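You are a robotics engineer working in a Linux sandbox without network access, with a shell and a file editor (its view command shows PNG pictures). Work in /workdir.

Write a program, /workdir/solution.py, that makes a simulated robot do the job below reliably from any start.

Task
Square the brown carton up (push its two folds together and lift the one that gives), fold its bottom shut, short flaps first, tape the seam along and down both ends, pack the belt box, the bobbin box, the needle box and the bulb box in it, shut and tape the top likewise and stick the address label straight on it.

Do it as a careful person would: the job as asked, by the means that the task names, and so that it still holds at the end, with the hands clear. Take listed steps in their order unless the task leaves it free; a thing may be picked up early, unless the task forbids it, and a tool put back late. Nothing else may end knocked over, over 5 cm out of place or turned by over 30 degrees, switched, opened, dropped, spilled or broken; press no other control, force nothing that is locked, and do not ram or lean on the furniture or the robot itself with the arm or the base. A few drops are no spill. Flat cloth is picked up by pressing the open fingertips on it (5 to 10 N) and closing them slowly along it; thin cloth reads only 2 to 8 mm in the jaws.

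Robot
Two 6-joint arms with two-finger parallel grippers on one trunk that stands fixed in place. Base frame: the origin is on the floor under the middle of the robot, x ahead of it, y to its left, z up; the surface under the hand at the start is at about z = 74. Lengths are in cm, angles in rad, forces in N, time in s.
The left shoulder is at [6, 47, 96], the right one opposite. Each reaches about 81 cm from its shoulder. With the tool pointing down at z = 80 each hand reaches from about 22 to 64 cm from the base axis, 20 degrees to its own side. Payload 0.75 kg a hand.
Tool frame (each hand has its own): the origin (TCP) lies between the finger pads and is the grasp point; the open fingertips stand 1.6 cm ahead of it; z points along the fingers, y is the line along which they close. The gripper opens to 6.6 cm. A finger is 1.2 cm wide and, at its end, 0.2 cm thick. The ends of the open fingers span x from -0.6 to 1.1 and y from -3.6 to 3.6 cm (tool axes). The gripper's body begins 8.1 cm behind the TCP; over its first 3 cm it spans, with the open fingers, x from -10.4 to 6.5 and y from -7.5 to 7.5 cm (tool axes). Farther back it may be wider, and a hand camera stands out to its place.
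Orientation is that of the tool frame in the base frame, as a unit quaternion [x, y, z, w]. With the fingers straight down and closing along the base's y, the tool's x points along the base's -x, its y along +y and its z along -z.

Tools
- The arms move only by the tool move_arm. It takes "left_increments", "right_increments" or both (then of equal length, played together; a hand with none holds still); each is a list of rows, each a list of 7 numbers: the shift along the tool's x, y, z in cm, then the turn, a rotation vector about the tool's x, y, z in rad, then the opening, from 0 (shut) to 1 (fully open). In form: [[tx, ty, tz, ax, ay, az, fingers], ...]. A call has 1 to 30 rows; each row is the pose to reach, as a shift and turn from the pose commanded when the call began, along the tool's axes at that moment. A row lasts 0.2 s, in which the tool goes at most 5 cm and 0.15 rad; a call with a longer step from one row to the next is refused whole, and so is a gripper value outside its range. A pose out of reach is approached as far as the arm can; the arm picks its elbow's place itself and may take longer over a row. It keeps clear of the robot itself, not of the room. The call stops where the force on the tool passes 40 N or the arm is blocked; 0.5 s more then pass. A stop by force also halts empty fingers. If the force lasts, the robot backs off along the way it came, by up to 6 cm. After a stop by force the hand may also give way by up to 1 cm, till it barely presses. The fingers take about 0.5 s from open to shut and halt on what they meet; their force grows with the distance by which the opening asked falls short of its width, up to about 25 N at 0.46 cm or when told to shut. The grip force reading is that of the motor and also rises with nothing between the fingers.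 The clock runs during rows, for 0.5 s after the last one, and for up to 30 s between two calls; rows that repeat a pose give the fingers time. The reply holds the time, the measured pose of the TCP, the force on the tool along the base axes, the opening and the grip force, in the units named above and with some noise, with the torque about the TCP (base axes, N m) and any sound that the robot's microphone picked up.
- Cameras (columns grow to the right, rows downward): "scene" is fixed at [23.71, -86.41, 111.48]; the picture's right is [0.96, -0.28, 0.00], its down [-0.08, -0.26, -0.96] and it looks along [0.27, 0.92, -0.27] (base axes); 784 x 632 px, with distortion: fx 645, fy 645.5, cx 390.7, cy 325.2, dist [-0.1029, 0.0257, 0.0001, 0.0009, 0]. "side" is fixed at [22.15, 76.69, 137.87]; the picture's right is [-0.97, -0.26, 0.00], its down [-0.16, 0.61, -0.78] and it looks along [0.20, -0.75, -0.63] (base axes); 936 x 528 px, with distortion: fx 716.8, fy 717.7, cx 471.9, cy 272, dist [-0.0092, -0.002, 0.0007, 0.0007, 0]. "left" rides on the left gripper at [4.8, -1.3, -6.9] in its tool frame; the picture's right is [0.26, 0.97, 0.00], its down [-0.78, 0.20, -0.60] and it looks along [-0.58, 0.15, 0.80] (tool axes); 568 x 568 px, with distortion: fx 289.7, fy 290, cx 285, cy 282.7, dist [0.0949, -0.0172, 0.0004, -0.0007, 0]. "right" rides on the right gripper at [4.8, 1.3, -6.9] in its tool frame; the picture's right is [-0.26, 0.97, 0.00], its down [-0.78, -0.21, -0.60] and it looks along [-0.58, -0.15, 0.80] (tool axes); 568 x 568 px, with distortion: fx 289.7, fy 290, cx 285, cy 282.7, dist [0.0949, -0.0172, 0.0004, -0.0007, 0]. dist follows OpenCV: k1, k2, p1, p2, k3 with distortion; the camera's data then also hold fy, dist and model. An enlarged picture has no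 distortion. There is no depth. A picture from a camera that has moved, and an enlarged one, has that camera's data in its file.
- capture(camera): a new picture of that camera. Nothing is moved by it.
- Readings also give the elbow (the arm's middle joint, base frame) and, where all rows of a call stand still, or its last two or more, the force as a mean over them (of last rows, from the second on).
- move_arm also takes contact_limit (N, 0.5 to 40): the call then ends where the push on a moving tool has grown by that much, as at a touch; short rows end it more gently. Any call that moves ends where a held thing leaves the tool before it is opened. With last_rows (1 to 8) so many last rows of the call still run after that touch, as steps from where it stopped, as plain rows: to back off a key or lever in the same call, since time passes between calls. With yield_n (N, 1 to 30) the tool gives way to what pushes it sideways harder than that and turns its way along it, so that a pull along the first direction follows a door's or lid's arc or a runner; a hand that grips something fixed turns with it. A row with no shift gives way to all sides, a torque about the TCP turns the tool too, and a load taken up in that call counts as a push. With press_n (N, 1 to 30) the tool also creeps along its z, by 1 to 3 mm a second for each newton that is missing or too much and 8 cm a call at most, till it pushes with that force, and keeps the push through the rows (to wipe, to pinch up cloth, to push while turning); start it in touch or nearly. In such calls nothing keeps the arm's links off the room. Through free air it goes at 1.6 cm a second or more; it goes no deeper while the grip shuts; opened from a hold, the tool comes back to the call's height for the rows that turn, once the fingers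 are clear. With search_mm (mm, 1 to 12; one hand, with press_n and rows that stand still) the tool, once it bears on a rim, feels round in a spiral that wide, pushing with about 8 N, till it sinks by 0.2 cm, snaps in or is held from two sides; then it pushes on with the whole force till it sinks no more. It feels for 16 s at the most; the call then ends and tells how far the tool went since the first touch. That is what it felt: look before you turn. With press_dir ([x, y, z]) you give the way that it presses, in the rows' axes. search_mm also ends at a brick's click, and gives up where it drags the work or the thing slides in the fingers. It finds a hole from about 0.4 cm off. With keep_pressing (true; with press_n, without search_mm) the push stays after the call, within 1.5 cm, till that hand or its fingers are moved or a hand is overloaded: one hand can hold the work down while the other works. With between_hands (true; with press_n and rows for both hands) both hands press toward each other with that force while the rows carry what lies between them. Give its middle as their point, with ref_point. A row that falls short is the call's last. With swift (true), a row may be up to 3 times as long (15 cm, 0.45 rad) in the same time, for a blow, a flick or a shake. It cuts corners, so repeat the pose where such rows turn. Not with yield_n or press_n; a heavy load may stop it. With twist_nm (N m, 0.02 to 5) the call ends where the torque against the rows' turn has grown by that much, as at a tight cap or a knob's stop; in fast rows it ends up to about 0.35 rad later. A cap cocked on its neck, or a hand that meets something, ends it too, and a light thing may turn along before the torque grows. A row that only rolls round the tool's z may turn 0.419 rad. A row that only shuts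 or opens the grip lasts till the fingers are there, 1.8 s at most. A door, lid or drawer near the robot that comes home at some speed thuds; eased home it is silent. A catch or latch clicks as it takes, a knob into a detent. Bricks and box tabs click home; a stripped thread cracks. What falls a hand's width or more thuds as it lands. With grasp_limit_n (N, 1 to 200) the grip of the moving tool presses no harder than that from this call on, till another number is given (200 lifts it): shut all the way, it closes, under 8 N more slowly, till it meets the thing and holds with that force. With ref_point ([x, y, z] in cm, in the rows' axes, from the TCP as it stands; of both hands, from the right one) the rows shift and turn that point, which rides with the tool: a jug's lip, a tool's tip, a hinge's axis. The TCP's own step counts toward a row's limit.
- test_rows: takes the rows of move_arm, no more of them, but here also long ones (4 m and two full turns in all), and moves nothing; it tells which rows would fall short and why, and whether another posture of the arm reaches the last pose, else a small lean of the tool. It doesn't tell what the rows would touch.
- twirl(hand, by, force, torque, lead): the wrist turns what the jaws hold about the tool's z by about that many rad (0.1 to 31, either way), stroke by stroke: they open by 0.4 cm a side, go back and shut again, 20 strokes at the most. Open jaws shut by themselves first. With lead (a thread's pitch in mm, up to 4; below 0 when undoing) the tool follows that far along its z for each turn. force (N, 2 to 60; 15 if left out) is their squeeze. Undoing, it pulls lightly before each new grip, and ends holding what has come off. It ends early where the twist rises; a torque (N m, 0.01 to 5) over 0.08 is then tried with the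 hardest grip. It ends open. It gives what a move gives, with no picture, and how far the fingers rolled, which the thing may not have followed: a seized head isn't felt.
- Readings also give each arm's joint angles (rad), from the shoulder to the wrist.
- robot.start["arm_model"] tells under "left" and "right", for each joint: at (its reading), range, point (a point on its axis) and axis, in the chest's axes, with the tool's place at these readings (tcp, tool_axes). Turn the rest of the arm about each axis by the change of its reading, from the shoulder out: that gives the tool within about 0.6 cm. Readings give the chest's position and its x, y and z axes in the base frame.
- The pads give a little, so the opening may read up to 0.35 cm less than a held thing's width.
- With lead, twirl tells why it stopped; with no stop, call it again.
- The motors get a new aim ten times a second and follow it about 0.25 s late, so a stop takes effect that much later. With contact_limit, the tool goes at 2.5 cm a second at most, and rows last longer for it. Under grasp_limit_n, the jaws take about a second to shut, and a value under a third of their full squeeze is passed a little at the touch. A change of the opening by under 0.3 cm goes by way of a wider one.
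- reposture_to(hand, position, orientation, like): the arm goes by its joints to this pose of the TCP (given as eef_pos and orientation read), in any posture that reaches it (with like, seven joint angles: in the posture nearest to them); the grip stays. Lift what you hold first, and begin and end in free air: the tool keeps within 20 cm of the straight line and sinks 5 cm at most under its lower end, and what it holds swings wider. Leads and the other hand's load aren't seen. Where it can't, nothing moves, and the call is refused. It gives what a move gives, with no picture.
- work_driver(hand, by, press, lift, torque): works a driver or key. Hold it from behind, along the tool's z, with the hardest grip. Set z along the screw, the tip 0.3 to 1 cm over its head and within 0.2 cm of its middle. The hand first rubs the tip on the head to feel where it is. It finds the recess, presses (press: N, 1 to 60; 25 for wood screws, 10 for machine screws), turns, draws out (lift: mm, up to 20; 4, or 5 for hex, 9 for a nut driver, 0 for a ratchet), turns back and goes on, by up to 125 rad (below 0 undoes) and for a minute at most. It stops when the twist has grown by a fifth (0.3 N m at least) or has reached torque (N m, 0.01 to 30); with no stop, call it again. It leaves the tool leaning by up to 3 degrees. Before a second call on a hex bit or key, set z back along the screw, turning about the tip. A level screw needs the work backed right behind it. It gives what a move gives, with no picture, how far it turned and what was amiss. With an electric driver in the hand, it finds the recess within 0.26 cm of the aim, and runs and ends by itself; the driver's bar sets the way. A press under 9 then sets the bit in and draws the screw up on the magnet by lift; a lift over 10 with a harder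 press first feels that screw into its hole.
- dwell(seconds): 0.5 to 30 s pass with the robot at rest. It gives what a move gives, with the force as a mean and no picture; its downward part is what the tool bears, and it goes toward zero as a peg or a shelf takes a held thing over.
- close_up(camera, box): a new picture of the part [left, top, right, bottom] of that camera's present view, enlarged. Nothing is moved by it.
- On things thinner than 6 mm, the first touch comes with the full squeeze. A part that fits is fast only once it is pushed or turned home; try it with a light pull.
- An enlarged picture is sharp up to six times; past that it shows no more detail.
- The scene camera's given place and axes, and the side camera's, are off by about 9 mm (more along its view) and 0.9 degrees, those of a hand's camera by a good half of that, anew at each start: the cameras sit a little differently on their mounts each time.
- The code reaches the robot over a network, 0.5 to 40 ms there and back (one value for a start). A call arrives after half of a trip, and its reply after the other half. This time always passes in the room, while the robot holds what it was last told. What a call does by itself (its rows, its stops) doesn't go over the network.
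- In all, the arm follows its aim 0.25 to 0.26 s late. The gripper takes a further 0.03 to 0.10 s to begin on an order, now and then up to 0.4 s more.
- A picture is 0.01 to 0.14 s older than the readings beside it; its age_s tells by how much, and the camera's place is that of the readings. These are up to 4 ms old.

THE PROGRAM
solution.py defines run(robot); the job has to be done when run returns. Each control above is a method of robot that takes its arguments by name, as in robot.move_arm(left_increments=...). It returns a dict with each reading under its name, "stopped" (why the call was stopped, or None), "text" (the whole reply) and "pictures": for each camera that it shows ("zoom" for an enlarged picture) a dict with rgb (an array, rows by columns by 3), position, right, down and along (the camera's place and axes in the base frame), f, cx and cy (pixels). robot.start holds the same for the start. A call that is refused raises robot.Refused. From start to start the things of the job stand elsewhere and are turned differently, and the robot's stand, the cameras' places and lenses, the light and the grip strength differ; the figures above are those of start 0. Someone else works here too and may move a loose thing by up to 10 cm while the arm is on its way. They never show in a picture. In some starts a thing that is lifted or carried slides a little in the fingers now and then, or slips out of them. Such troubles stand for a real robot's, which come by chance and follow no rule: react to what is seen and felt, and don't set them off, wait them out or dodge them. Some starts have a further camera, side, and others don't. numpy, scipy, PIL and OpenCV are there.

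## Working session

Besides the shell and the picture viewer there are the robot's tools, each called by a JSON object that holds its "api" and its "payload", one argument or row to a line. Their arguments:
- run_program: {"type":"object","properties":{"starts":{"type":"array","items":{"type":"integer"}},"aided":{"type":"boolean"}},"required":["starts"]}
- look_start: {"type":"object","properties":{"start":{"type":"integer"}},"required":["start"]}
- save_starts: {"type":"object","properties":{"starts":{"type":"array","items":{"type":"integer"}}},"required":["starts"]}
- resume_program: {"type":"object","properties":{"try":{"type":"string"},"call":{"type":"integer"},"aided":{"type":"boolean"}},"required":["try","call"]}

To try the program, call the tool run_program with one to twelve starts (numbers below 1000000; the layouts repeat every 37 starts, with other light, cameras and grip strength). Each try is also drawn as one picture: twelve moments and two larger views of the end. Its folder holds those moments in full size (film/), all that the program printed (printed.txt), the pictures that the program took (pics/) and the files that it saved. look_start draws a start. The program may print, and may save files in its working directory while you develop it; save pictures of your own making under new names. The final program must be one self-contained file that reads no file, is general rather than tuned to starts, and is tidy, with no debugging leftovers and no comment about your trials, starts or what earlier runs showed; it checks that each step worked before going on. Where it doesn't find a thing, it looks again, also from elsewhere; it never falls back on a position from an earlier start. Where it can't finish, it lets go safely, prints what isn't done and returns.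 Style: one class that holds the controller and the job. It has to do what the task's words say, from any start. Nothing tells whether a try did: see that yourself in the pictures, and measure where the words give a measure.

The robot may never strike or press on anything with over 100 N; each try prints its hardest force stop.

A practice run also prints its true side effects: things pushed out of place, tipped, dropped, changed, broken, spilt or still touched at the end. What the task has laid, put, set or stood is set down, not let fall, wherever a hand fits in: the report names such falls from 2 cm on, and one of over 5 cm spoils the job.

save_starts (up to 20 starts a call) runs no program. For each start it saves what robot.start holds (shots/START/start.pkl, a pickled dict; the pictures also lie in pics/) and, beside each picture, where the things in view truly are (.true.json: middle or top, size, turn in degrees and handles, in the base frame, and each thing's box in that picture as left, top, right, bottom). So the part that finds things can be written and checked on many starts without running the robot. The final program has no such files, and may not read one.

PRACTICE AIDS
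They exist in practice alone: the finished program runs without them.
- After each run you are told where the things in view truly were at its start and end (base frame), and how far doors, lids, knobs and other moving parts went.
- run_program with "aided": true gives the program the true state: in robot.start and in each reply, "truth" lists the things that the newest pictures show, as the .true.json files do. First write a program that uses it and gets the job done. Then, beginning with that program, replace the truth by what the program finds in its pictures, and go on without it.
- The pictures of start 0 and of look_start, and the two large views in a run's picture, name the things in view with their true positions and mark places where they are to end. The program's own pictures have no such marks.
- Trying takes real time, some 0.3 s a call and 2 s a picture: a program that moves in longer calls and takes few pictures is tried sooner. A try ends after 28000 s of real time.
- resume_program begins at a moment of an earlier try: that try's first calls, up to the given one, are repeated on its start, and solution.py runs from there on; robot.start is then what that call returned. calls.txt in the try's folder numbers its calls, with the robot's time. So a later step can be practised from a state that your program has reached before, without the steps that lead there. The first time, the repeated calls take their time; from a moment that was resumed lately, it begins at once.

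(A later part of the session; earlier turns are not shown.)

```bash
cd /workdir; cat lib/see.py
```

```text
from core import *
from scipy.ndimage import binary_fill_holes, map_coordinates

SHORT, LONG = 0, 1
OWN = {LEFT: 1, RIGHT: -1}
HALF = np.array([11.17, 7.67])
HINGE = (4.7, 5.1)
FLAP, BOARD, SLOT = 7.5, 0.35, 0.75
FLAT = 2.0
LABEL, LABEL_HEIGHT = np.array([11.4, 7.6]), 81.5
GUN_HEIGHT = 76.9
TRAY_FLOOR = 74.4
# colour, size and place on the tray
BOXES = {"belt box": ("green", (11, 5, 3), (10, 0)), "bobbin box": ("blue", (9.5, 4.5, 2.8), (1.5, -0.5)),
         "needle box": ("red", (7, 4, 2.4), (-8.5, 4.25)), "bulb box": ("yellow", (6.8, 3.4, 3.4), (-8.5, -4.25))}
# the hue's middle and half width in degrees, and the least saturation
COLOURS = {"brown": (31, 15, 0.28), "red": (0, 16, 0.42), "green": (145, 35, 0.25), "blue": (218, 22, 0.36), "yellow": (48, 10, 0.55),
           "orange": (30, 14, 0.53)}
CUBE = np.array([(x, y, z) for x in (-1, 1) for y in (-1, 1) for z in (-1, 1)], float)
CUBE_EDGES = np.array([(i, j) for i in range(8) for j in range(i) if np.abs(CUBE[i] - CUBE[j]).sum() == 2])


def frame(xy, azimuth, z=0.0):
    return pose([xy[0], xy[1], z], rot(Z * rad(azimuth)))


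def heading(T):
    return np.degrees(np.arctan2(T[1, 0], T[0, 0]))


def lean(azimuth, pitch, roll=0):
    """Tool axes that point toward an azimuth, pitch degrees below level; the housing is on top at roll 0."""
    return rot(Z * rad(azimuth)) @ rot(Y * rad(pitch + 90)) @ rot(Z * rad(roll))


def placed(T, solids):
    return {name: (T @ place, half) for name, (place, half) in solids.items()}


def corners(solids):
    return np.array([apply(T, CUBE * half) for T, half in solids.values()])


def disc(name, centre, radius, height):
    size = [2 * radius * np.cos(np.pi / 16), 2 * radius * np.sin(np.pi / 16), height]
    return {f"{name} {k}": block(centre, size, rot(Z * np.pi * k / 8)) for k in range(8)}


def carton_parts(upper=(0, 0), lower=0, skew=90):
    """Walls and flaps as blocks, about the sleeve's middle: x runs along the long walls and z toward the upper flaps.
    upper holds the angles of the short and the long ones, or of all four; the lower ones are straight at 0 and shut at 90."""
    d, h = 7.5 * np.cos(rad(skew)), 7.5 * np.sin(rad(skew))
    ring = np.array([[11 + d, -h, 0], [11 - d, h, 0], [-11 - d, h, 0], [-11 + d, -h, 0]])
    parts = {}
    for i, (a, b) in enumerate(zip(ring, np.roll(ring, -1, 0))):
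        kind, width = i % 2, np.linalg.norm(b - a)
        out = np.cross(b - a, Z) / width
        middle = (a + b + out * BOARD) / 2
        parts[f"carton wall {i}"] = block(middle, [width, BOARD, 2 * HINGE[kind]], axes(Z, out))
        for part, up, f in (("flap", Z, rad(upper[i % len(upper)])), ("foot", -Z, rad(lower))):
            along = up * np.cos(f) - out * np.sin(f)
            parts[f"carton {part} {i}"] = block(middle + up * HINGE[kind] + along * FLAP / 2, [width - SLOT, BOARD, FLAP],
                                                axes(along, out * np.cos(f) + up * np.sin(f)))
    return parts


def lying(skew):
    """The sleeve's frame where the carton lies on a long wall, from that wall's middle with x toward the top flaps."""
    return pose([0, -7.5 * np.cos(rad(skew)), TABLE + BOARD + 7.5 * np.sin(rad(skew))], np.c_[Y, Z, X])


def lying_carton(skew=FLAT, tilt=0):
    """tilt lifts the whole carton about its left fold."""
    return placed(turn_about(lying(skew), np.array([0, 11, TABLE]), -X * rad(tilt)), carton_parts(skew=skew))


def standing_carton(skew=90, upper=(0, 0), lower=0):
    """About the sleeve's middle; below a skew of 90 the sharp corners are at +x, +y and opposite."""
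    return carton_parts(upper, lower, 180 - skew)


def box_shape(name):
    size = BOXES[name][1]
    return {name: block([0, 0, TRAY_FLOOR + size[2] / 2 + 0.05], np.array(size) - 0.2)}


GUN_RED = {"gun handle": block([-9, 0, 0.15], [12.75, 1.8, 3]), **disc("gun core", [3.4, 2.65, 2.62], 3.71, 0.1)}
GUN_SOLIDS = {"gun handle": block([-9, 0, -0.5], [13, 2.4, 4.4]), **disc("gun roll", [3.4, 2.65, 0], 5.5, 5.8),
              "gun head": block([11.5, -1.4, 0], [7.5, 6.5, 5.8])}
GUN_BODY = {"gun handle": block([-9, 0, 0.05], [12.8, 1.95, 2.9]), **disc("gun roll", [3.4, 2.65, 0.15], 5.25, 4.85),
            "gun roller": block([13.9, -3.4, 0.1], [2.2, 2.2, 4.8]), "gun tape": block([10.45, 0.65, 0.1], [10.5, 0.05, 4.8], rot(Z * rad(-62.2)))}
FEEDER = {"feeder": block([2.4, 0, 77.7], [11, 11, 7.4])}
LABEL_SHAPE = {"label": block([0, 0, LABEL_HEIGHT], [*LABEL, 0.02])}


def project(view, points, T=None):
    T = view["pose"] if T is None else T
    p = (np.asarray(points, float) - T[:3, 3]) @ T[:3, :3]
    return p[..., :2] / np.maximum(p[..., 2:], 0.5) * view["focal"] + view["centre"]


def silhouette(view, bodies, T=None):
    """The mask that convex bodies, given by their corners, cover in a view."""
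    mask = np.zeros(view["rgb"].shape[:2], np.uint8)
    for body in bodies:
        outline = np.round(np.clip(project(view, body, T), -3e4, 3e4) * 16).astype(np.int32)
        cv2.fillConvexPoly(mask, cv2.convexHull(outline), 1, shift=4)
    return mask


def sample(image, uv, outside=0.0, order=1):
    return map_coordinates(image, [uv[..., 1], uv[..., 0]], order=order, cval=outside, output=np.float32)


def colour_map(view, colour):
    """How much each pixel looks like a colour, from 0 to 1."""
    if colour not in view:
        rgb = cv2.GaussianBlur(view["rgb"].astype(np.float32) / view["grey"], (0, 0), 0.8)
        hue, saturation, value = cv2.split(cv2.cvtColor(rgb, cv2.COLOR_RGB2HSV))
        if colour == "white":
            likeness = np.clip((rgb.min(2) - 0.7) / 0.6, 0, 1)
        elif colour == "red or orange":
            likeness = np.minimum(colour_map(view, "red") + colour_map(view, "orange"), 1)
        else:
            middle, width, least = COLOURS[colour]
            likeness = (np.clip((width - np.abs((hue - middle + 180) % 360 - 180)) / 6 + 0.5, 0, 1)
                        * np.clip((saturation * value / (value + 0.04) - least) / 0.2 + 0.5, 0, 1))
        if colour != "brown":
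            solid = binary_fill_holes(cv2.morphologyEx(likeness, cv2.MORPH_CLOSE, np.ones((3, 3))) > 0.7)
            likeness = np.maximum(likeness, cv2.erode(solid.astype(np.uint8), np.ones((3, 3))))
        view[colour] = (likeness * ~view["hidden"]).astype(np.float32)
    return view[colour]


def outline_matches(view, bodies, colour, reach, T=None):
    """Points on the outline of blocks, as edge and share along it, with the nearest border of the colour and its normal."""
    ends = project(view, bodies, T)[:, CUBE_EDGES].reshape(-1, 2, 2)
    lengths = np.linalg.norm(ends[:, 1] - ends[:, 0], axis=1)
    counts = np.minimum((lengths + 3) // 7, 30).astype(int)
    edge = np.repeat(np.arange(len(ends)), counts)
    share = (np.arange(len(edge)) - np.repeat(np.cumsum(counts) - counts, counts) + 0.5) / counts[edge]
    along = (ends[:, 1] - ends[:, 0])[edge]
    uv, normal = ends[edge, 0] + along * share[:, None], along[:, ::-1] * [1, -1] / lengths[edge, None]
    mask = cv2.morphologyEx(silhouette(view, bodies, T), cv2.MORPH_CLOSE, np.ones((7, 7), np.uint8))
    side = sample(mask, uv - normal * 1.6, 1, 0) - sample(mask, uv + normal * 1.6, 1, 0)
    keep = (side != 0) & (sample(view["hidden"], uv, 1, 0) == 0)
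    edge, share, uv, normal = edge[keep], share[keep], uv[keep], normal[keep] * side[keep, None]
    steps = np.arange(-reach - 2, reach + 2.1, 0.5)
    rays = uv[:, None] + normal[:, None] * steps[:, None]
    profile, blind = sample(colour_map(view, colour), rays), sample(view["hidden"], rays, 1, 0)
    fall = (profile[:, :-8] - profile[:, 8:]) * (1 - np.maximum(blind[:, :-8], blind[:, 8:]))
    best = (fall * (1 - 0.3 * np.abs(steps[4:-4]) / reach)).argmax(1)
    near = np.maximum(fall - 0.2, 0) * (np.abs(np.arange(fall.shape[1]) - best[:, None]) <= 6)
    found = fall[np.arange(len(best)), best] > 0.4
    border = uv + normal * (near @ steps[4:-4] / (near.sum(1) + 1e-9))[:, None]
    return edge[found], share[found], border[found], normal[found], len(found)


def fit_outline(views, shape, guess, spread, colour, cameras=None, reaches=(30, 16, 8, 4)):
    """Adjusts numbers till the outline of shape(numbers) lies on the colour's border in all views.
    A view may name its own "colour" and the "part" of the blocks that has it.
    Gives the numbers and, for each view, how many outline points agree and how many were in sight."""
    x = guess = np.array(guess, float)
    cameras = cameras or (lambda x: [view["pose"] for view in views])
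    for reach in reaches:
        bodies = corners(shape(x))
        matches = [outline_matches(view, bodies[:view.get("part")], view.get("colour", colour), reach, T) for view, T in zip(views, cameras(x))]

        def misses(x):
            ends = corners(shape(x))[:, CUBE_EDGES].reshape(-1, 2, 3)
            return [((project(view, ends[edge, 0] + (ends[edge, 1] - ends[edge, 0]) * share[:, None], T) - border) * normal).sum(1)
                    for view, T, (edge, share, border, normal, _) in zip(views, cameras(x), matches)]

        miss = np.concatenate(misses(x))
        slope = np.array([(np.concatenate(misses(x + d)) - miss) / 1e-3 for d in np.diag(spread) * 1e-3]).T
        step, scale = np.zeros(len(x)), reach / 4
        for attempt in range(8):
            weight = 1 / (1 + ((miss + slope @ step) / (scale * max(4 - attempt, 1))) ** 2) / (3 * scale) ** 2
            step = -np.linalg.solve((slope.T * weight) @ slope + np.eye(len(x)), (slope.T * weight) @ miss + (x - guess) / spread)
        x = x + step * spread
    return x, np.array([((np.abs(miss) < 3.5).sum(), match[4]) for miss, match in zip(misses(x), matches)])


def likely_places(views, solids, colour, guess, leeway, count=3):
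    """The places (x, y, azimuth) within a leeway of the guess where a shape covers most of the colour."""
    bodies = corners(solids)
    middles = bodies.mean(1, keepdims=True)
    points = np.concatenate([middles + (bodies - middles) * s for s in (0.45, 0.85)], 1).reshape(-1, 3)
    points = np.unique(points.round(), axis=0) if len(points) > 100 else points
    size = np.ptp(points[:, :2], axis=0).max()
    steps = np.array([size / 16 + 0.4, size / 16 + 0.4, 4 + 80 / size])
    places = np.stack(np.meshgrid(*[g + np.arange(-(r // d), r // d + 1) * d for g, r, d in zip(guess, leeway, steps)]), -1).reshape(-1, 3)
    spots = points @ spin(2, -rad(places[:, 2])) + (places * [1, 1, 0])[:, None]
    scores = sum(sample((colour_map(view, colour) - 0.5) * ~view["hidden"], project(view, spots), 0, 0).sum(1) for view in views)
    best = []
    for place in places[np.argsort(-scores)[:400]]:
        if len(best) < count and all(np.abs((place - other) / steps).max() > 2.5 for other in best):
            best.append(place)
    return best


def locate(views, shape, colour, guess, leeway, least=0.55):
    """Where a thing stands on the table: x, y, azimuth and the further numbers that its shape takes; None if it is not seen."""
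    def solids(x):
        return placed(frame(x[:2], x[2]), shape(*x[3:]))

    fits = [fit_outline(views, solids, [*place, *guess[3:]], [2, 2, 8, *leeway[3:]], colour, reaches=(40, 24, 14, 8, 5))
            for place in likely_places(views, shape(*guess[3:]), colour, guess[:3], leeway[:3])]
    x, tally = max(fits, key=lambda fit: fit[1].sum(0) @ [2, -1])
    agree, seen = tally.sum(0)
    TRACE.append((colour, x, tally))
    return x if agree > max(least * seen, 12) else None


TRACE = []


class Eyes(Arms):
    def __init__(self, robot):
        super().__init__(robot)
        self.grey, self.places = {}, {}
        self.scene_error = np.eye(4)

    def develop(self, camera, picture):
        """A picture without distortion, with its camera's pose and the parts that the robot hides."""
        focal, centre = np.array([picture["f"], picture.get("fy", picture["f"])]), np.array([picture["cx"], picture["cy"]])
        lens = np.array([[focal[0], 0, centre[0]], [0, focal[1], centre[1]], [0, 0, 1]]), np.array(picture.get("dist", np.zeros(5)), float)
        view = {"camera": camera, "rgb": cv2.undistort(picture["rgb"], *lens), "focal": focal, "centre": centre}
        hidden = (cv2.undistort(np.full(picture["rgb"].shape[:2], 255, np.uint8), *lens) < 255).astype(np.uint8)
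        if camera in HANDS:
            view["joints"] = self.joints(camera) - self.offset[camera]
            view["pose"] = self.at(camera) @ self.mount[camera]
            points = hand_spheres(self.gap(camera) / FULL_GAP)[:40, :3]
            fingers = points[0::4].tolist() + points[1::4].tolist(), points[2::4].tolist() + points[3::4].tolist()
            hidden |= cv2.dilate(silhouette(view, fingers, self.mount[camera]), cv2.getStructuringElement(cv2.MORPH_ELLIPSE, (31, 31)))
        else:
            view["pose"] = self.scene_error @ camera_pose(picture)
        for h in set(HANDS) - {camera}:
            hand, (elbow, wrist) = self.body(h, self.joints(h))[0][0], self.chain(h, self.joints(h))[:2]
            limbs = [np.r_[a + CUBE * 3.2, b + CUBE * 3.2] for a, b in ((self.shoulder[h], elbow), (elbow, wrist), (wrist, hand[98]))]
            limbs += [np.concatenate([part + d for d in CUBE * 0.5]) for part in (hand[:40], hand[40:80], hand[80:98])]
            hidden |= silhouette(view, [limb for limb in limbs if apply(inv(view["pose"]), limb)[:, 2].min() > 1])
        view["hidden"] = cv2.dilate(hidden, np.ones((5, 5), np.uint8)) > 0
        if camera not in self.grey:
            spots = project(view, np.array(grid(np.arange(29, 62, 1.5), np.arange(-50, 45, 1.5), (TABLE,)))[:, :3]).round().astype(int)
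            spots = spots[sample(view["hidden"], spots, 1, 0) == 0]
            seen = view["rgb"][spots[:, 1], spots[:, 0]].astype(np.float32)
            seen = seen[(np.ptp(seen, axis=1) < 0.24 * seen.max(1)) & (seen.max(1) > 70)]
            if len(seen) > 40:
                self.grey[camera] = np.median(seen, 0)
        view["grey"] = self.grey.get(camera, np.full(3, 150, np.float32))
        return view

    def look(self, camera):
        return self.develop(camera, self.call("capture", camera=camera)["pictures"][camera])

    def vantages(self, h, target, distance, count=1500, pitch=35):
        """Free postures from which a hand's camera sees a point from about that far, beside its fingers."""
        pitch, azimuth, roll, tilt, reach = self.rng.uniform([pitch, 0, 0, 14, 0.85], [90, 360, 360, 24, 1.2], (count, 5)).T
        R = spin(2, rad(azimuth)) @ spin(1, rad(pitch + 90)) @ spin(2, rad(roll))
        eyes = np.tile(np.eye(4), (count, 1, 1))
        eyes[:, :3, 3], eyes[:, :3, :3] = target - R[:, :, 2] * (reach * distance)[:, None], R @ spin(0, -rad(tilt))
        Q = self.ik(h, eyes @ inv(self.mount[h]))
        Q = Q[self.leeway(h, Q) > 0.15]
        return Q[self.clearance(h, Q, opening=1) > 3] if len(Q) else Q

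    def look_from(self, h, target, distance=28, besides=(), facing=Z):
        """A picture of a point from the nearest vantage that faces it well and is not close to one of the earlier views."""
        Q = self.vantages(h, np.asarray(target, float), distance, 4000, 10 + 25 * facing[2])
        if not len(Q):
            return self.look("scene")
        p, R = self.chain(h, Q)[2:]
        eyes = p + R @ self.mount[h][:3, 3]
        crowding = sum(np.maximum(15 - np.linalg.norm(eyes - view["pose"][:3, 3], axis=1), 0) for view in besides)
        slant = np.maximum(0.6 - (eyes - target) @ facing / np.linalg.norm(eyes - target, axis=1), 0)
        self.travel(h, Q[np.argmin(np.abs(Q - self.aim[h]).sum(1) + crowding + 40 * slant)], opening=1)
        return self.look(h)

    def find(self, name, h, shape, colour, guess, leeway, views, least=0.55):
        """Locates a thing in the given views; where that fails, the hand looks for it from elsewhere."""
        views, h = list(views), HANDS[h == LEFT] if len(self.load[h]) else h
        for attempt in range(4):
            x = locate(views[-3:] if attempt else views, shape, colour, guess, leeway, least)
            if x is not None:
                self.places[name] = x
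                return x
            leeway = [max(leeway[0], 12), max(leeway[1], 12), max(leeway[2], 30), *leeway[3:]]
            views += [self.look("scene"), self.look_from(h, [*guess[:2], TABLE + 4], 34, views)]
        raise Stuck(f"the {name} was not found")

    def park(self, h):
        self.travel(h, tip([33, 36 * OWN[h], 103], lean(-25 * OWN[h], 70)), opening=1)

    def calibration_views(self, h, target, count=10):
        Q = self.vantages(h, target, 33, 4000)
        chosen, weights = [self.aim[h]], np.array([2, 2, 2, 1, 1, 0.6])
        for k in range(count):
            chosen.append(Q[np.argmax(np.min([np.linalg.norm((Q - q) * weights, axis=1) for q in chosen], 0))])
        views, chosen = [], chosen[1:]
        while chosen:
            self.travel(h, chosen.pop(int(np.argmin([np.abs(q - self.aim[h]).sum() for q in chosen]))))
            views.append(self.look(h))
        self.park(h)
        return views

    def calibrate(self):
        """Finds the joints' and the cameras' errors from many views of the flat carton, and gives those views."""
        scene = self.look("scene")
        rough = likely_places([scene], lying_carton(), "brown", (45, 0, 0), (14, 22, 25))[0]
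        target = apply(frame(rough[:2], rough[2]), [0, -7.5, TABLE + 1])
        self.solids["unseen"] = block([52, 0, TABLE], [56, 150, 18])
        self.solids["card"] = block([rough[0] + 32, rough[1] + 5, TABLE], [32, 56, 56])
        for h in HANDS:
            self.park(h)
        for attempt in range(3):
            before = self.look("scene")
            views = [view for h in HANDS for view in self.calibration_views(h, target)] + [self.look("scene")]

            def mounts(x):
                return {camera: T @ pose(e[:3], rot(e[3:])) for (camera, T), e in zip(given.items(), x[3:21].reshape(3, 6))}

            def cameras(x):
                mount, offset = mounts(x), dict(zip(HANDS, x[21:].reshape(2, 6)))
                return [self.fk(h, view["joints"] + offset[h]) @ mount[h] if h in HANDS else mount[h] for view in views for h in [view["camera"]]]

            given = {LEFT: self.mount[LEFT], RIGHT: self.mount[RIGHT], "scene": scene["pose"]}
            rough = likely_places(views, lying_carton(), "brown", rough, (13, 13, 15))[0]
            spread = np.r_[3, 3, 5, np.tile(np.r_[0.35, 0.35, 0.6, rad([0.5] * 3)], 2), 0.7, 0.7, 1.2, rad([0.9] * 3),
                           np.tile(rad([1.2, 1, 1, 2, 3, 3]), 2)]
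            x, tally = fit_outline(views, lambda x: placed(frame(x[:2], x[2]), lying_carton()), np.r_[rough, np.zeros(30)], spread,
                                   "brown", cameras, (45, 30, 30, 16, 8, 4, 4))
            TRACE.append(("calibration", x, tally))
            if np.mean(tally[:, 0] > 0.6 * tally[:, 1]) > 0.85:
                break
        else:
            raise Stuck("the flat carton could not be measured")
        for view, T in zip(views, cameras(x)):
            view["pose"] = T
        self.mount, self.offset = mounts(x), dict(zip(HANDS, x[21:].reshape(2, 6)))
        self.scene_error = self.mount.pop("scene") @ inv(given["scene"])
        for h in HANDS:
            self.aim[h] = self.aim[h] + self.offset[h]
        self.places["carton"] = np.r_[x[:3], FLAT]
        return views

    def forget(self, prefix):
        self.solids = {name: solid for name, solid in self.solids.items() if not name.startswith(prefix)}

    def note(self, prefix, T, solids):
        self.forget(prefix)
        self.solids.update(placed(T, solids))

    def find_box(self, name, views, guess, leeway):
        x = self.find(name, LEFT, lambda: box_shape(name), BOXES[name][0], guess, leeway, views)
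        self.note(name, frame(x[:2], x[2]), box_shape(name))
        return frame(x[:2], x[2], TRAY_FLOOR + BOXES[name][1][2] / 2)

    def find_gun(self, views, guess, leeway):
        x = self.find("tape gun", RIGHT, lambda: placed(pose(Z * GUN_HEIGHT), GUN_RED), "red", guess, leeway, views)
        G = frame(x[:2], x[2], GUN_HEIGHT)
        self.note("gun", G, GUN_SOLIDS)
        return G

    def find_label(self, views, guess, leeway):
        x = self.find("address label", RIGHT, lambda: LABEL_SHAPE, "white", guess, leeway, views)
        self.note("feeder", frame(x[:2], x[2]), {**FEEDER, "feeder's label": LABEL_SHAPE["label"]})
        return frame(x[:2], x[2], LABEL_HEIGHT)

    def table_edge(self, views, x, y):
        """How far ahead the light table top begins, before the flat carton at x, y."""
        xs = np.arange(x - 14, 17, -0.5)
        spots = np.array(grid(xs, y + np.arange(-30, 20, 2), (TABLE,)))[:, :3]
        light = [np.where(sample(view["hidden"], uv, 1, 0) == 0, sample(view["rgb"][..., 1], uv, 0, 0) / view["grey"][1], np.nan).reshape(len(xs), -1)
                 for view in views for uv in [project(view, spots)]]
        return np.max(xs[np.nanmedian(np.concatenate(light, 1), 1) < 0.6], initial=17)

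    def survey(self):
        """Finds everything on the table and notes it as solids."""
        views = self.calibrate()
        x, y, azimuth = self.places["carton"][:3]
        self.solids["card"] = block([x + 42, y + 6, TABLE], [32, 44, 56])
        self.edge = self.table_edge(views, x, y)

        def sights(h, target):
            nearest = sorted((view for view in views if not sample(view["hidden"], project(view, [target]), 1, 0)[0]),
                             key=lambda view: np.linalg.norm(view["pose"][:3, 3] - target))
            return nearest[:3] + [self.look_from(h, target, 34), views[-1]]

        seen = sights(LEFT, np.array([x - 1, y + 27, TABLE + 3]))
        boxes = np.array([self.find_box(name, seen, (x - 1, y + 27, 0), (22, 16, 90))[:2, 3] for name in BOXES]) @ [1, 1j]
        places = np.array([place for _, _, place in BOXES.values()]) @ [1, 1j]
        trays = [(boxes[i] - places[i] * turn / abs(turn), turn / abs(turn))
                 for i in range(4) for j in range(i) for turn in [(boxes[i] - boxes[j]) / (places[i] - places[j])]]
        centre, turn = min(trays, key=lambda tray: np.abs(tray[0] + tray[1] * places - boxes).sum())
        self.solids["tray"] = block([centre.real, centre.imag, TABLE], [30.5, 20.5, 2.6], rot(Z * np.angle(turn)))
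        self.park(LEFT)
        self.find_gun(sights(RIGHT, np.array([x - 2, y - 42, TABLE + 3])), (x - 2, y - 44, 0), (14, 16, 40))
        self.find_label(sights(RIGHT, np.array([x + 21, y - 27, LABEL_HEIGHT])), (x + 21, y - 27, 0), (12, 14, 35))
        self.forget("unseen")
        self.note("carton", frame((x, y), azimuth), lying_carton())
```

```bash
cd /workdir; sed -n 1,345p lib/job.py
```

```text
from see import *
from collections import Counter
from contextlib import suppress
from functools import partial

LEDGE = -HINGE[LONG] - FLAP
UPSIDE_DOWN, UPRIGHT, CLASP = 86.6, 79.3, 82.95
BENT, ROOF, SPREAD = 133, 54, -35
# where each box lies along the carton, and on what height
SLOTS = {"belt box": (-3.0, 74.7), "bobbin box": (3.1, 74.7), "needle box": (0, 77.5), "bulb box": (0, 79.9)}
SHORT_STEPS = (0, 15, 30, 45, 60, 75, 90, 105, 120, 135, 145, 155)
TOP, END = 5.3, 11.35
ROLLER, ROLLER_RADIUS = np.array([13.7, -3.2, 0.1]), 1.2
GUN_SPHERES = np.array([(-13.5, 0, 0, 2), (-10, 0, 0, 2), (3.4, 2.65, 0, 6), (13.7, -3.2, 1.5, 1.7), (13.7, -3.2, -1.5, 1.7), (10.5, -1.2, 0, 3)])
GUN_GRIP = tip([-6.2, 0, -2.3], axes(-Z + X * 0.05, -Y))
GUN_WIDTH, GUN_SAG, GUN_NOSE = 2.3, 49, np.array([15, -3.2, -2.9])
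GUN_HELD = inv(tip([-5.7, 0, -1.7], axes(-Z * np.cos(rad(GUN_SAG)) + X * np.sin(rad(GUN_SAG)), -Y)))
BITE, LABEL_SPOT = 1.6, frame((0, 3.3), 180, TOP)
TAPE_WAY = [(-15, 2.5, -10), (-15, -5, -20), (-12.5, 0.5, -20), (-10, 1.2, 0), (0, 1.2, 14), (11.8, 1.2, 45), (13.7, -0.4, 57), (12.5, -6, 57),
            (14.5, -6.5, 30), (18, -5, 22), (19, 1, 15)]


def nearby(centre, *steps):
    """Places on a grid round a centre, the nearest first; an angle of 3 degrees counts like 1 cm."""
    moves = np.stack(np.meshgrid(*steps), -1).reshape(-1, 3)
    return [frame(p[:2], p[2]) for p in centre + moves[np.argsort(np.linalg.norm(moves / [1, 1, 3], axis=1), kind="stable")]]


def at_fold(h, skew, tilt, roll=1, gap=0.0, drop=0.5):
    """The fingers' flank against the lying carton's left or right fold."""
    s, f = OWN[h], rad(skew)
    point = np.array([0, s * (11.7 + gap), TABLE + 0.2]) + (h == RIGHT) * np.array([0, -15 * np.cos(f), 15 * np.sin(f) - drop])
    return tip(point, axes(-Z - Y * s * np.tan(rad(tilt)), X * s * roll))


def lower_tip(T):
    return np.array([0, -3.4 * np.sign(T[2, 1]), TIP])


def under_fold(skew, tilt, along, roll, gap=0.0):
    """The lower one of the open fingers under the lying carton's right fold."""
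    f = rad(skew)
    return tip([along, -10.8 - 15 * np.cos(f) - gap, TABLE + 15 * np.sin(f)], axes(-Z + Y * np.tan(rad(tilt)), Y * roll), -3.4 * roll)


def on_ledge(pitch, turn, roll, back=0.0, height=BOARD):
    """The lower one of the open fingers at the strip of the lower layer that sticks out at the flat carton's near edge."""
    R = rot(-Z * rad(turn)) @ axes(X * np.cos(rad(pitch)) - Z * np.sin(rad(pitch)), Z * roll)
    return tip([LEDGE - back - 0.6 * np.sin(rad(turn)), -1.5, TABLE + height], R, -3.4 * roll)


def on_upper_flap(skew, across, azimuth, roll, pitch, depth):
    """The jaws on the near flap of the lying sleeve's upper wall, in the sleeve's frame."""
    return tip([across, 7.5 * np.sin(rad(skew)) + BOARD / 2, LEDGE + depth], axes([np.tan(rad(azimuth)), -np.tan(rad(pitch)), 1], Y * roll))


def flap(kind, sign, angle):
    """The frame in the middle of an upper flap's hinge: x along it, y out of the outer face, z toward the free edge."""
    n, f = np.eye(3)[kind] * sign, rad(angle)
    return pose(n * HALF[kind] + Z * HINGE[kind], axes(Z * np.cos(f) - n * np.sin(f), n * np.cos(f) + Z * np.sin(f)))


def on_short_flap(h, angle, slant, gap=0.3):
    s = OWN[h]
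    inward = np.interp(angle, [0, 90, 150], [20, 25, 0] if h == LEFT else [5, 8, 0])
    slant, across = np.interp(angle, [0, 150], [10, slant]), np.interp(angle, [90, 150], [0, (slant - 4) / 6])
    point = apply(flap(SHORT, s, angle), [0, gap, np.interp(angle, [0, 90, 135], [6.3, 5, 4])])
    return tip(point + Y * s * across, axes(-Z - X * s * np.tan(rad(inward)) + Y * s * np.tan(rad(slant)), -X * s))


def on_long_flap(h, K, angle, gap=0.3):
    point = apply(K @ flap(LONG, -OWN[h], angle), [0, gap, np.interp(angle, [0, 90], [6.3, 5])])
    return tip(point, lean(-90, np.interp(angle, [0, 90], [30, 38])) if h == LEFT else lean(90, 40))


def beside_seam(K, height=0.0, along=3):
    return K @ tip([along, -6.3, TOP + height], lean(104, 38))


def astride(K, height, pitch, turn):
    """The open left fingers on both sides of the seam, pointing along it to its far end."""
    return K @ tip([4.5, 0, TOP + height], lean(180 + turn, pitch))


def on_wall(h, T, turned, slant, gap=0.0):
    """The fingertips at the middle of a long wall while the carton turns over; the left ones turn with it."""
    point = np.array([0, -OWN[h] * (8.2 + gap), 0])
    if h == LEFT:
        pitch = rad(36) * np.cos(rad(turned))
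        return T @ tip(point, rot(Y * rad(slant)) @ axes(Y * np.cos(pitch) - Z * np.sin(pitch), X))
    facing = np.degrees(np.arctan2(-T[1, 1], -T[0, 1]))
    return tip(apply(T, point), lean(90 + (facing - 90) * (0.25 + slant / 60), 35))


def gun_at(along, height, angle):
    """The gun in the carton's frame, its roller at a point over the seam; the angle leans its handle forward."""
    x, y = rot(Y * rad(angle)) @ -Z, rot(Y * rad(angle)) @ -X
    R = np.c_[x, y, np.cross(x, y)]
    return pose([along, 0, TOP + height] - R @ ROLLER, R)


def label_at(along, height, pitch):
    """The label with its pinched point at a place, that end sloping down toward the free one."""
    return pose([along, 0, height], rot(Y * rad(pitch))) @ pose(X * (LABEL[0] / 2 - BITE))


def hanging_label(sag):
    """The pinched third of the label and the rest, which hangs from it."""
    length, width = LABEL
    return {"label end": block([-length / 3, 0, 0], [length / 3, width, 0.02]),
            **placed(pose(-X * length / 6, rot(Y * rad(sag))), {"label": block([length / 3, 0, 0], [length * 2 / 3, width, 0.02])})}


def gun_spheres(held):
    return np.c_[apply(held, GUN_SPHERES[:, :3]), GUN_SPHERES[:, 3]]


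class Job(Eyes):
    variant = 16, 10
    level, feet, upper, gun_home, done, way_back, gun_out = UPSIDE_DOWN, 0, (0, 0), None, 0, {}, False

    def steps(self):
        """What there is to do, how it is done, and how many steps to go back where it fails."""
        def shut(side):
            return [(f"move the carton to shut its {side}", self.to_work, 0), (f"fold the short {side} flaps", self.fold_short_flaps, 1),
                    (f"fold the long {side} flaps", self.fold_long_flaps, 1), ("take the tape gun", self.take_gun, 0),
                    (f"hold the {side} shut", self.hold_flaps, 1), (f"tape the {side}", self.tape, 2),
                    ("put the tape gun back", self.return_gun, 0), (f"check the {side}'s tape", self.check_tape, 4)]

        return [("find the things", self.survey, 0), ("ease the carton's creases", self.loosen, 0), ("push its folds together", self.squeeze, 1),
                ("stand it up", self.stand_up, 0), ("square it", self.square_up, 0), *shut("bottom"),
                ("turn the carton over", self.turn_over, 0), ("spread its flaps", self.spread_flaps, 0),
                *[(f"pack the {name}", partial(self.pack_box, name), 0) for name in BOXES], *shut("top"),
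                ("take the address label", self.take_label, 0), ("lay it on the carton", self.lay_label, 1), ("press it on", self.press_label, 0)]

    def work(self):
        steps, failures = self.steps(), Counter()
        while self.done < len(steps):
            what, step, back = steps[self.done]
            try:
                step()
                self.done += 1
                self.save(what)
            except (Stuck, self.robot.Refused) as trouble:
                print(f"Could not {what}: {trouble}.")
                self.trouble(what)
                failures[self.done] += 1
                self.let_go()
                if failures[self.done] > 3:
                    print("Not done:", "; ".join(what for what, _, _ in steps[self.done:]) + ".")
                    return
                self.done -= back
        print("The carton is packed, taped and labelled.")

    def let_go(self):
        """Puts down what the hands hold and takes them out of the way."""
        actions = [self.set_back, *[partial(self.withdraw, h) for h in HANDS], self.return_gun, *[partial(self.park, h) for h in HANDS]]
        for action in actions:
            with suppress(Stuck, self.robot.Refused):
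                action()

    def set_back(self):
        """Takes a held thing back along the way by which it was lifted, and lets go of it there."""
        ways, self.way_back = self.way_back, {}
        if ways and all(self.gap(h) > self.held_width - 0.8 for h in ways):
            h = next(iter(ways))
            i = int(np.argmin([span(self.at(h), T, 5, 0.5) for T in ways[h]]))
            if len(ways) == 1:
                self.travel(h, ways[h][i], margin=1, ignore=self.held_name)
            self.move(**{h: way[i::-1] for h, way in ways.items()}, speed=5, hold=1)

    def withdraw(self, h):
        """Backs a hand out of whatever it touches; unless it has the tape gun, it opens a little first."""
        if not (h == RIGHT and self.has_gun()):
            self.move(grip={h: min(self.gap(h) / FULL_GAP + 0.15, 1)}, hold=2)
            self.load[h] = np.zeros((0, 4))
        T = self.goal(h)
        ways = [[T, shift(T, Z * up - T[:3, 2] * back), shift(T, Z * (up + rise) - T[:3, 2] * back)]
                for rise in (7, 3) for up, back in ((1, 4), (3, 1), (1, 1))]
        self.move(**{h: self.best(ways, lambda way: self.rate(h, way[1:], ("carton",)), enough=0.5)[0]}, speed=5)

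    def lift(self, name, width, **ways):
        """Checks that the shut jaws hold a thing that wide, and notes the way by which it can be set back."""
        self.say("gaps", [self.gap(h) for h in ways])
        if any(not max(width - 0.6, width / 4) < self.gap(h) < max(width + 0.4, 1.7) for h in ways):
            raise Stuck(f"the jaws missed the {name}")
        self.way_back, self.held_name, self.held_width = ways, name, width

    def release(self, **openings):
        self.move(grip=openings, hold=2)
        self.way_back = {}
        for h in openings:
            self.load[h] = np.zeros((0, 4))

    # ---- choosing places and ways

    def room_for(self, solids):
        """How far the carton, given as blocks, stays from the other things and from toppling over the table's edge."""
        others = [solid for name, solid in self.solids.items() if not name.startswith(("carton", "table"))]
        points = np.concatenate([apply(T, np.array(grid((-1, -0.5, 0, 0.5, 1), (0,), (-1, 1)))[:, :3] * half) for T, half in solids.values()])
        return min(block_distances(points, others).min(), block_distances(corners(dict(enumerate(others))), solids.values()).min(),
                   points[:, 0].mean() - self.edge - 4.5)

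    def around(self, T, solids):
        """The known solids with the carton elsewhere."""
        return {**{name: solid for name, solid in self.solids.items() if not name.startswith("carton")}, **placed(T, solids)}

    def pick_way(self, h, T, ways, enough=1.5, **options):
        """The roomiest of some ways that are given in the frame T, and its room."""
        return self.best(ways, lambda way: self.rate(h, T @ np.array(way), **options), enough=enough)

    def line_up(self, T, choose, find, openings):
        """Brings hands to the start of their ways at a thing and looks again, till the thing is where it was expected."""
        def approach():
            for h, way in ways.items():
                if self.opening[h] != openings[h] or span(self.goal(h), T @ way[0], 2, 0.12) > 1:
                    self.travel(h, T @ way[0], opening=openings[h], margin=1.5)
            self.settle(*ways)

        for attempt in range(4):
            ways = {h: way for h in openings for way, room in [choose(h, T)] if room > -1.5}
            if len(ways) < len(openings):
                raise Stuck("the hands have no room to work")
            approach()
            expected, T = T, find()
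            if span(expected, T, 1.5, 0.1) < 1:
                approach()
                return T, ways
        raise Stuck("a thing does not stay in its place")

    def glances(self, *hands):
        return [self.look("scene")] + [self.look(h) for h in hands if self.gap(h) > 3.5]

    # ---- squaring up

    def find_lying(self, skew=None, hands=HANDS, leeway=(12, 12, 20, 8, 0.01)):
        guess = np.r_[self.places["carton"][:3], self.places["carton"][3] if skew is None else skew, 0]
        x = self.find("carton", RIGHT, lying_carton, "brown", guess, leeway, self.glances(*hands))
        self.note("carton", frame(x[:2], x[2]), lying_carton(*x[3:]))
        return frame(x[:2], x[2])

    def expect_carton(self, T, *shape):
        self.places["carton"] = np.r_[T[:2, 3], heading(T), shape]

    def fold_way(self, h, L):
        """Down to the table beside a fold."""
        ways = [[shift(at_fold(h, FLAT, tilt, roll, 1), Z * z) for z in (4, 0)]
                for roll in (-OWN[h], OWN[h]) for tilt in ((17, 10) if h == LEFT else (25, 21, 17, 13))]
        return self.pick_way(h, L, ways, 1.1, ignore=("arm", "carton", "table"), opening=0.7)

    def drag_way(self, h, L, goal):
        """Down onto the flat carton near a fold, and along with it to a goal."""
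        steps = [(inv(L) @ blend(L, goal, share), z) for share, z in ((0, 4), (0, 0.6), (0.1, 0.6), (0.5, 0.6), (1, 0.6))]
        ways = [[T @ shift(at_fold(h, FLAT, tilt, roll, -4), [along, 0, z]) for T, z in steps]
                for tilt in (8, 16, 24) for along in (0, -5) for roll in (-OWN[h], OWN[h])]
        return self.pick_way(h, L, ways, ignore=("arm", "carton", "table"), opening=0.7)

    def ledge_way(self, L):
        ways = [[on_ledge(pitch, turn, roll, *at) for at in ((2, 3.5), (2, 0), (-0.5, BOARD))]
                for turn in (0, 20, 40) for pitch in (38, 44) for roll in (1, -1)]
        return self.pick_way(LEFT, L, ways, 0.9, ignore=("arm", "carton"), touch=("table",), opening=1)

    def hook_way(self, L):
        ways = [[shift(under_fold(0, tilt, along, roll, 1.4), Z * z) for z in (4, 0)]
                + [under_fold(skew, tilt + skew, along, roll) for skew in (0, 7, 14, 20)]
                for tilt in (32, 27, 22) for along in (0, -3, 3) for roll in (1, -1)]
        return self.pick_way(RIGHT, L, ways, 0.6, ignore=("arm", "carton", "table"), opening=1)

    def push(self, h, T, force, point=(0, 0, TIP)):
        return self.loaded(h, T, np.asarray(force, float), point)

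    def between_folds(self, h, L, way, force, skew=FLAT, extra=-3 * Z):
        """The pose at which a hand, that came by this way, presses on its fold of the lying carton."""
        R = way[0][:3, :3]
        roll = np.sign(R[0, 1]) * OWN[h]
        tilt = np.interp(skew, [25, 70], [np.degrees(np.arccos(-R[2, 2])), 26 if h == RIGHT or roll < 0 else 38])
        T = L @ at_fold(h, skew, tilt, roll, 0, np.interp(skew, [20, 70], [0.5, 1.7]))
        return self.push(h, shift(T, Z * np.interp(skew, [50, 62], [0, 1.2 * (h == LEFT)])), -OWN[h] * force * L[:3, 1] + extra)

    def tips_apart(self):
        return np.linalg.norm(self.tip_at(LEFT) - self.tip_at(RIGHT))

    def make_room(self):
        """Presses on the flat carton and slides it to where the hands have room to open it."""
        shapes = [lying_carton(skew) for skew in (FLAT, 16, 30)]
        ratings = (*[lambda L, shape=shape: self.room_for(placed(L, shape)) - 0.3 for shape in shapes],
                   *[lambda L, h=h: self.fold_way(h, L)[1] - 0.2 for h in HANDS], lambda L: self.ledge_way(L)[1], lambda L: self.hook_way(L)[1] + 0.3)
        x = self.places["carton"]
        L = frame(x[:2], x[2])
        goal, room = self.best(nearby(x[:3], np.arange(-4, 11), np.arange(-7, 6), np.arange(-20, 17, 4)), *ratings, enough=0.9)
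        self.say("place", x[:3], goal[:2, 3], heading(goal), room)
        for attempt in range(4):
            if self.best([L], *ratings)[1] > room - 0.6:
                break
            L, ways = self.line_up(L, lambda h, L: self.drag_way(h, L, goal), self.find_lying, {LEFT: 0.7, RIGHT: 0.7})
            ways = {h: L @ np.array(self.drag_way(h, L, goal)[0]) for h in HANDS}
            self.move(**{h: [way[0], self.push(h, way[1], -5 * Z)] for h, way in ways.items()}, speed=5, hold=1)
            self.mark("pressed")
            self.move(**{h: [self.push(h, T, np.clip((way[-1] - way[1])[:3, 3], -1.5, 1.5) - 5 * Z) for T in way[2:]] for h, way in ways.items()}, speed=4, hold=1)
            self.mark("slid")
            self.move(**{h: [shift(self.at(h), Z * z) for z in (0.5, 4)] for h in HANDS})
            self.expect_carton(goal, FLAT)
            L = self.find_lying()
            self.say("dragged to", self.places["carton"])
        return L

    def pin_ledge(self, L, way):
        """Feels the table's height, slides the left fingertip onto the ledge and presses it down; tells whether it is there."""
        above, table, ledge = L @ np.array(way)
        blade, ahead = lower_tip(table), L[:3, 0]
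        self.move(left=[above, self.push(LEFT, table, -4 * Z, blade)], speed=4, hold=1)
        floor = apply(self.at(LEFT), blade)[2]
        level = shift(table, Z * (floor - TABLE + 0.65))
        self.move(left=[level, shift(level, ahead * 0.6)], speed=3)
        self.creep(LEFT, *(shift(level, ahead * d) for d in (1.2, 1.8, 3.0)))
        self.mark("edge")
        self.move(left=self.push(LEFT, shift(self.at(LEFT), -Z * 0.3), ahead * 1.5 - Z * 11, blade), speed=3, hold=1)
        self.mark("pin")
        self.say("floor", floor, "pin", apply(self.at(LEFT), blade)[2] - floor)
        return apply(self.at(LEFT), blade)[2] - floor < 0.6

    def loosen(self):
        """Eases the creases: a left fingertip holds the lower layer down while the right fold is lifted."""
        for attempt in range(4):
            L, ways = self.line_up(self.make_room(), lambda h, L: self.ledge_way(L) if h == LEFT else self.hook_way(L),
                                   self.find_lying, {LEFT: 1.0, RIGHT: 1.0})
            hook, pinned = L @ np.array(ways[RIGHT]), self.pin_ledge(L, ways[LEFT])
            if pinned:
                arc = [self.push(RIGHT, T, L[:3, 1] * 5 + Z * up, lower_tip(T)) for T, up in zip(hook[2:], (-3, 1, 1, 1))]
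                self.move(right=[hook[0], self.push(RIGHT, hook[1], -2 * Z), arc[0]], speed=4, hold=1)
                self.move(right=arc[1:], speed=4, hold=1)
                self.mark("lift")
                self.call("dwell", seconds=10)
                self.move(right=[*hook[-2:0:-1], hook[0]], speed=6)
            self.move(left=[shift(self.at(LEFT), Z * 0.4), shift(self.at(LEFT), Z * 0.6 - L[:3, 0] * 1.5), L @ ways[LEFT][0]], speed=4)
            self.find_lying(FLAT + 1)
            if pinned:
                return
        raise Stuck("the carton's creases could not be eased")

    def squeeze(self):
        """Pushes the two folds together and lifts the right one."""
        def go(*steps):
            self.move(**{h: [self.between_folds(h, L, ways[h], force, skew, Z * (skew < 50) * (2 if h == RIGHT and skew > FLAT else -3))
                             for skew, force in steps] for h in HANDS}, speed=4, hold=1)
```

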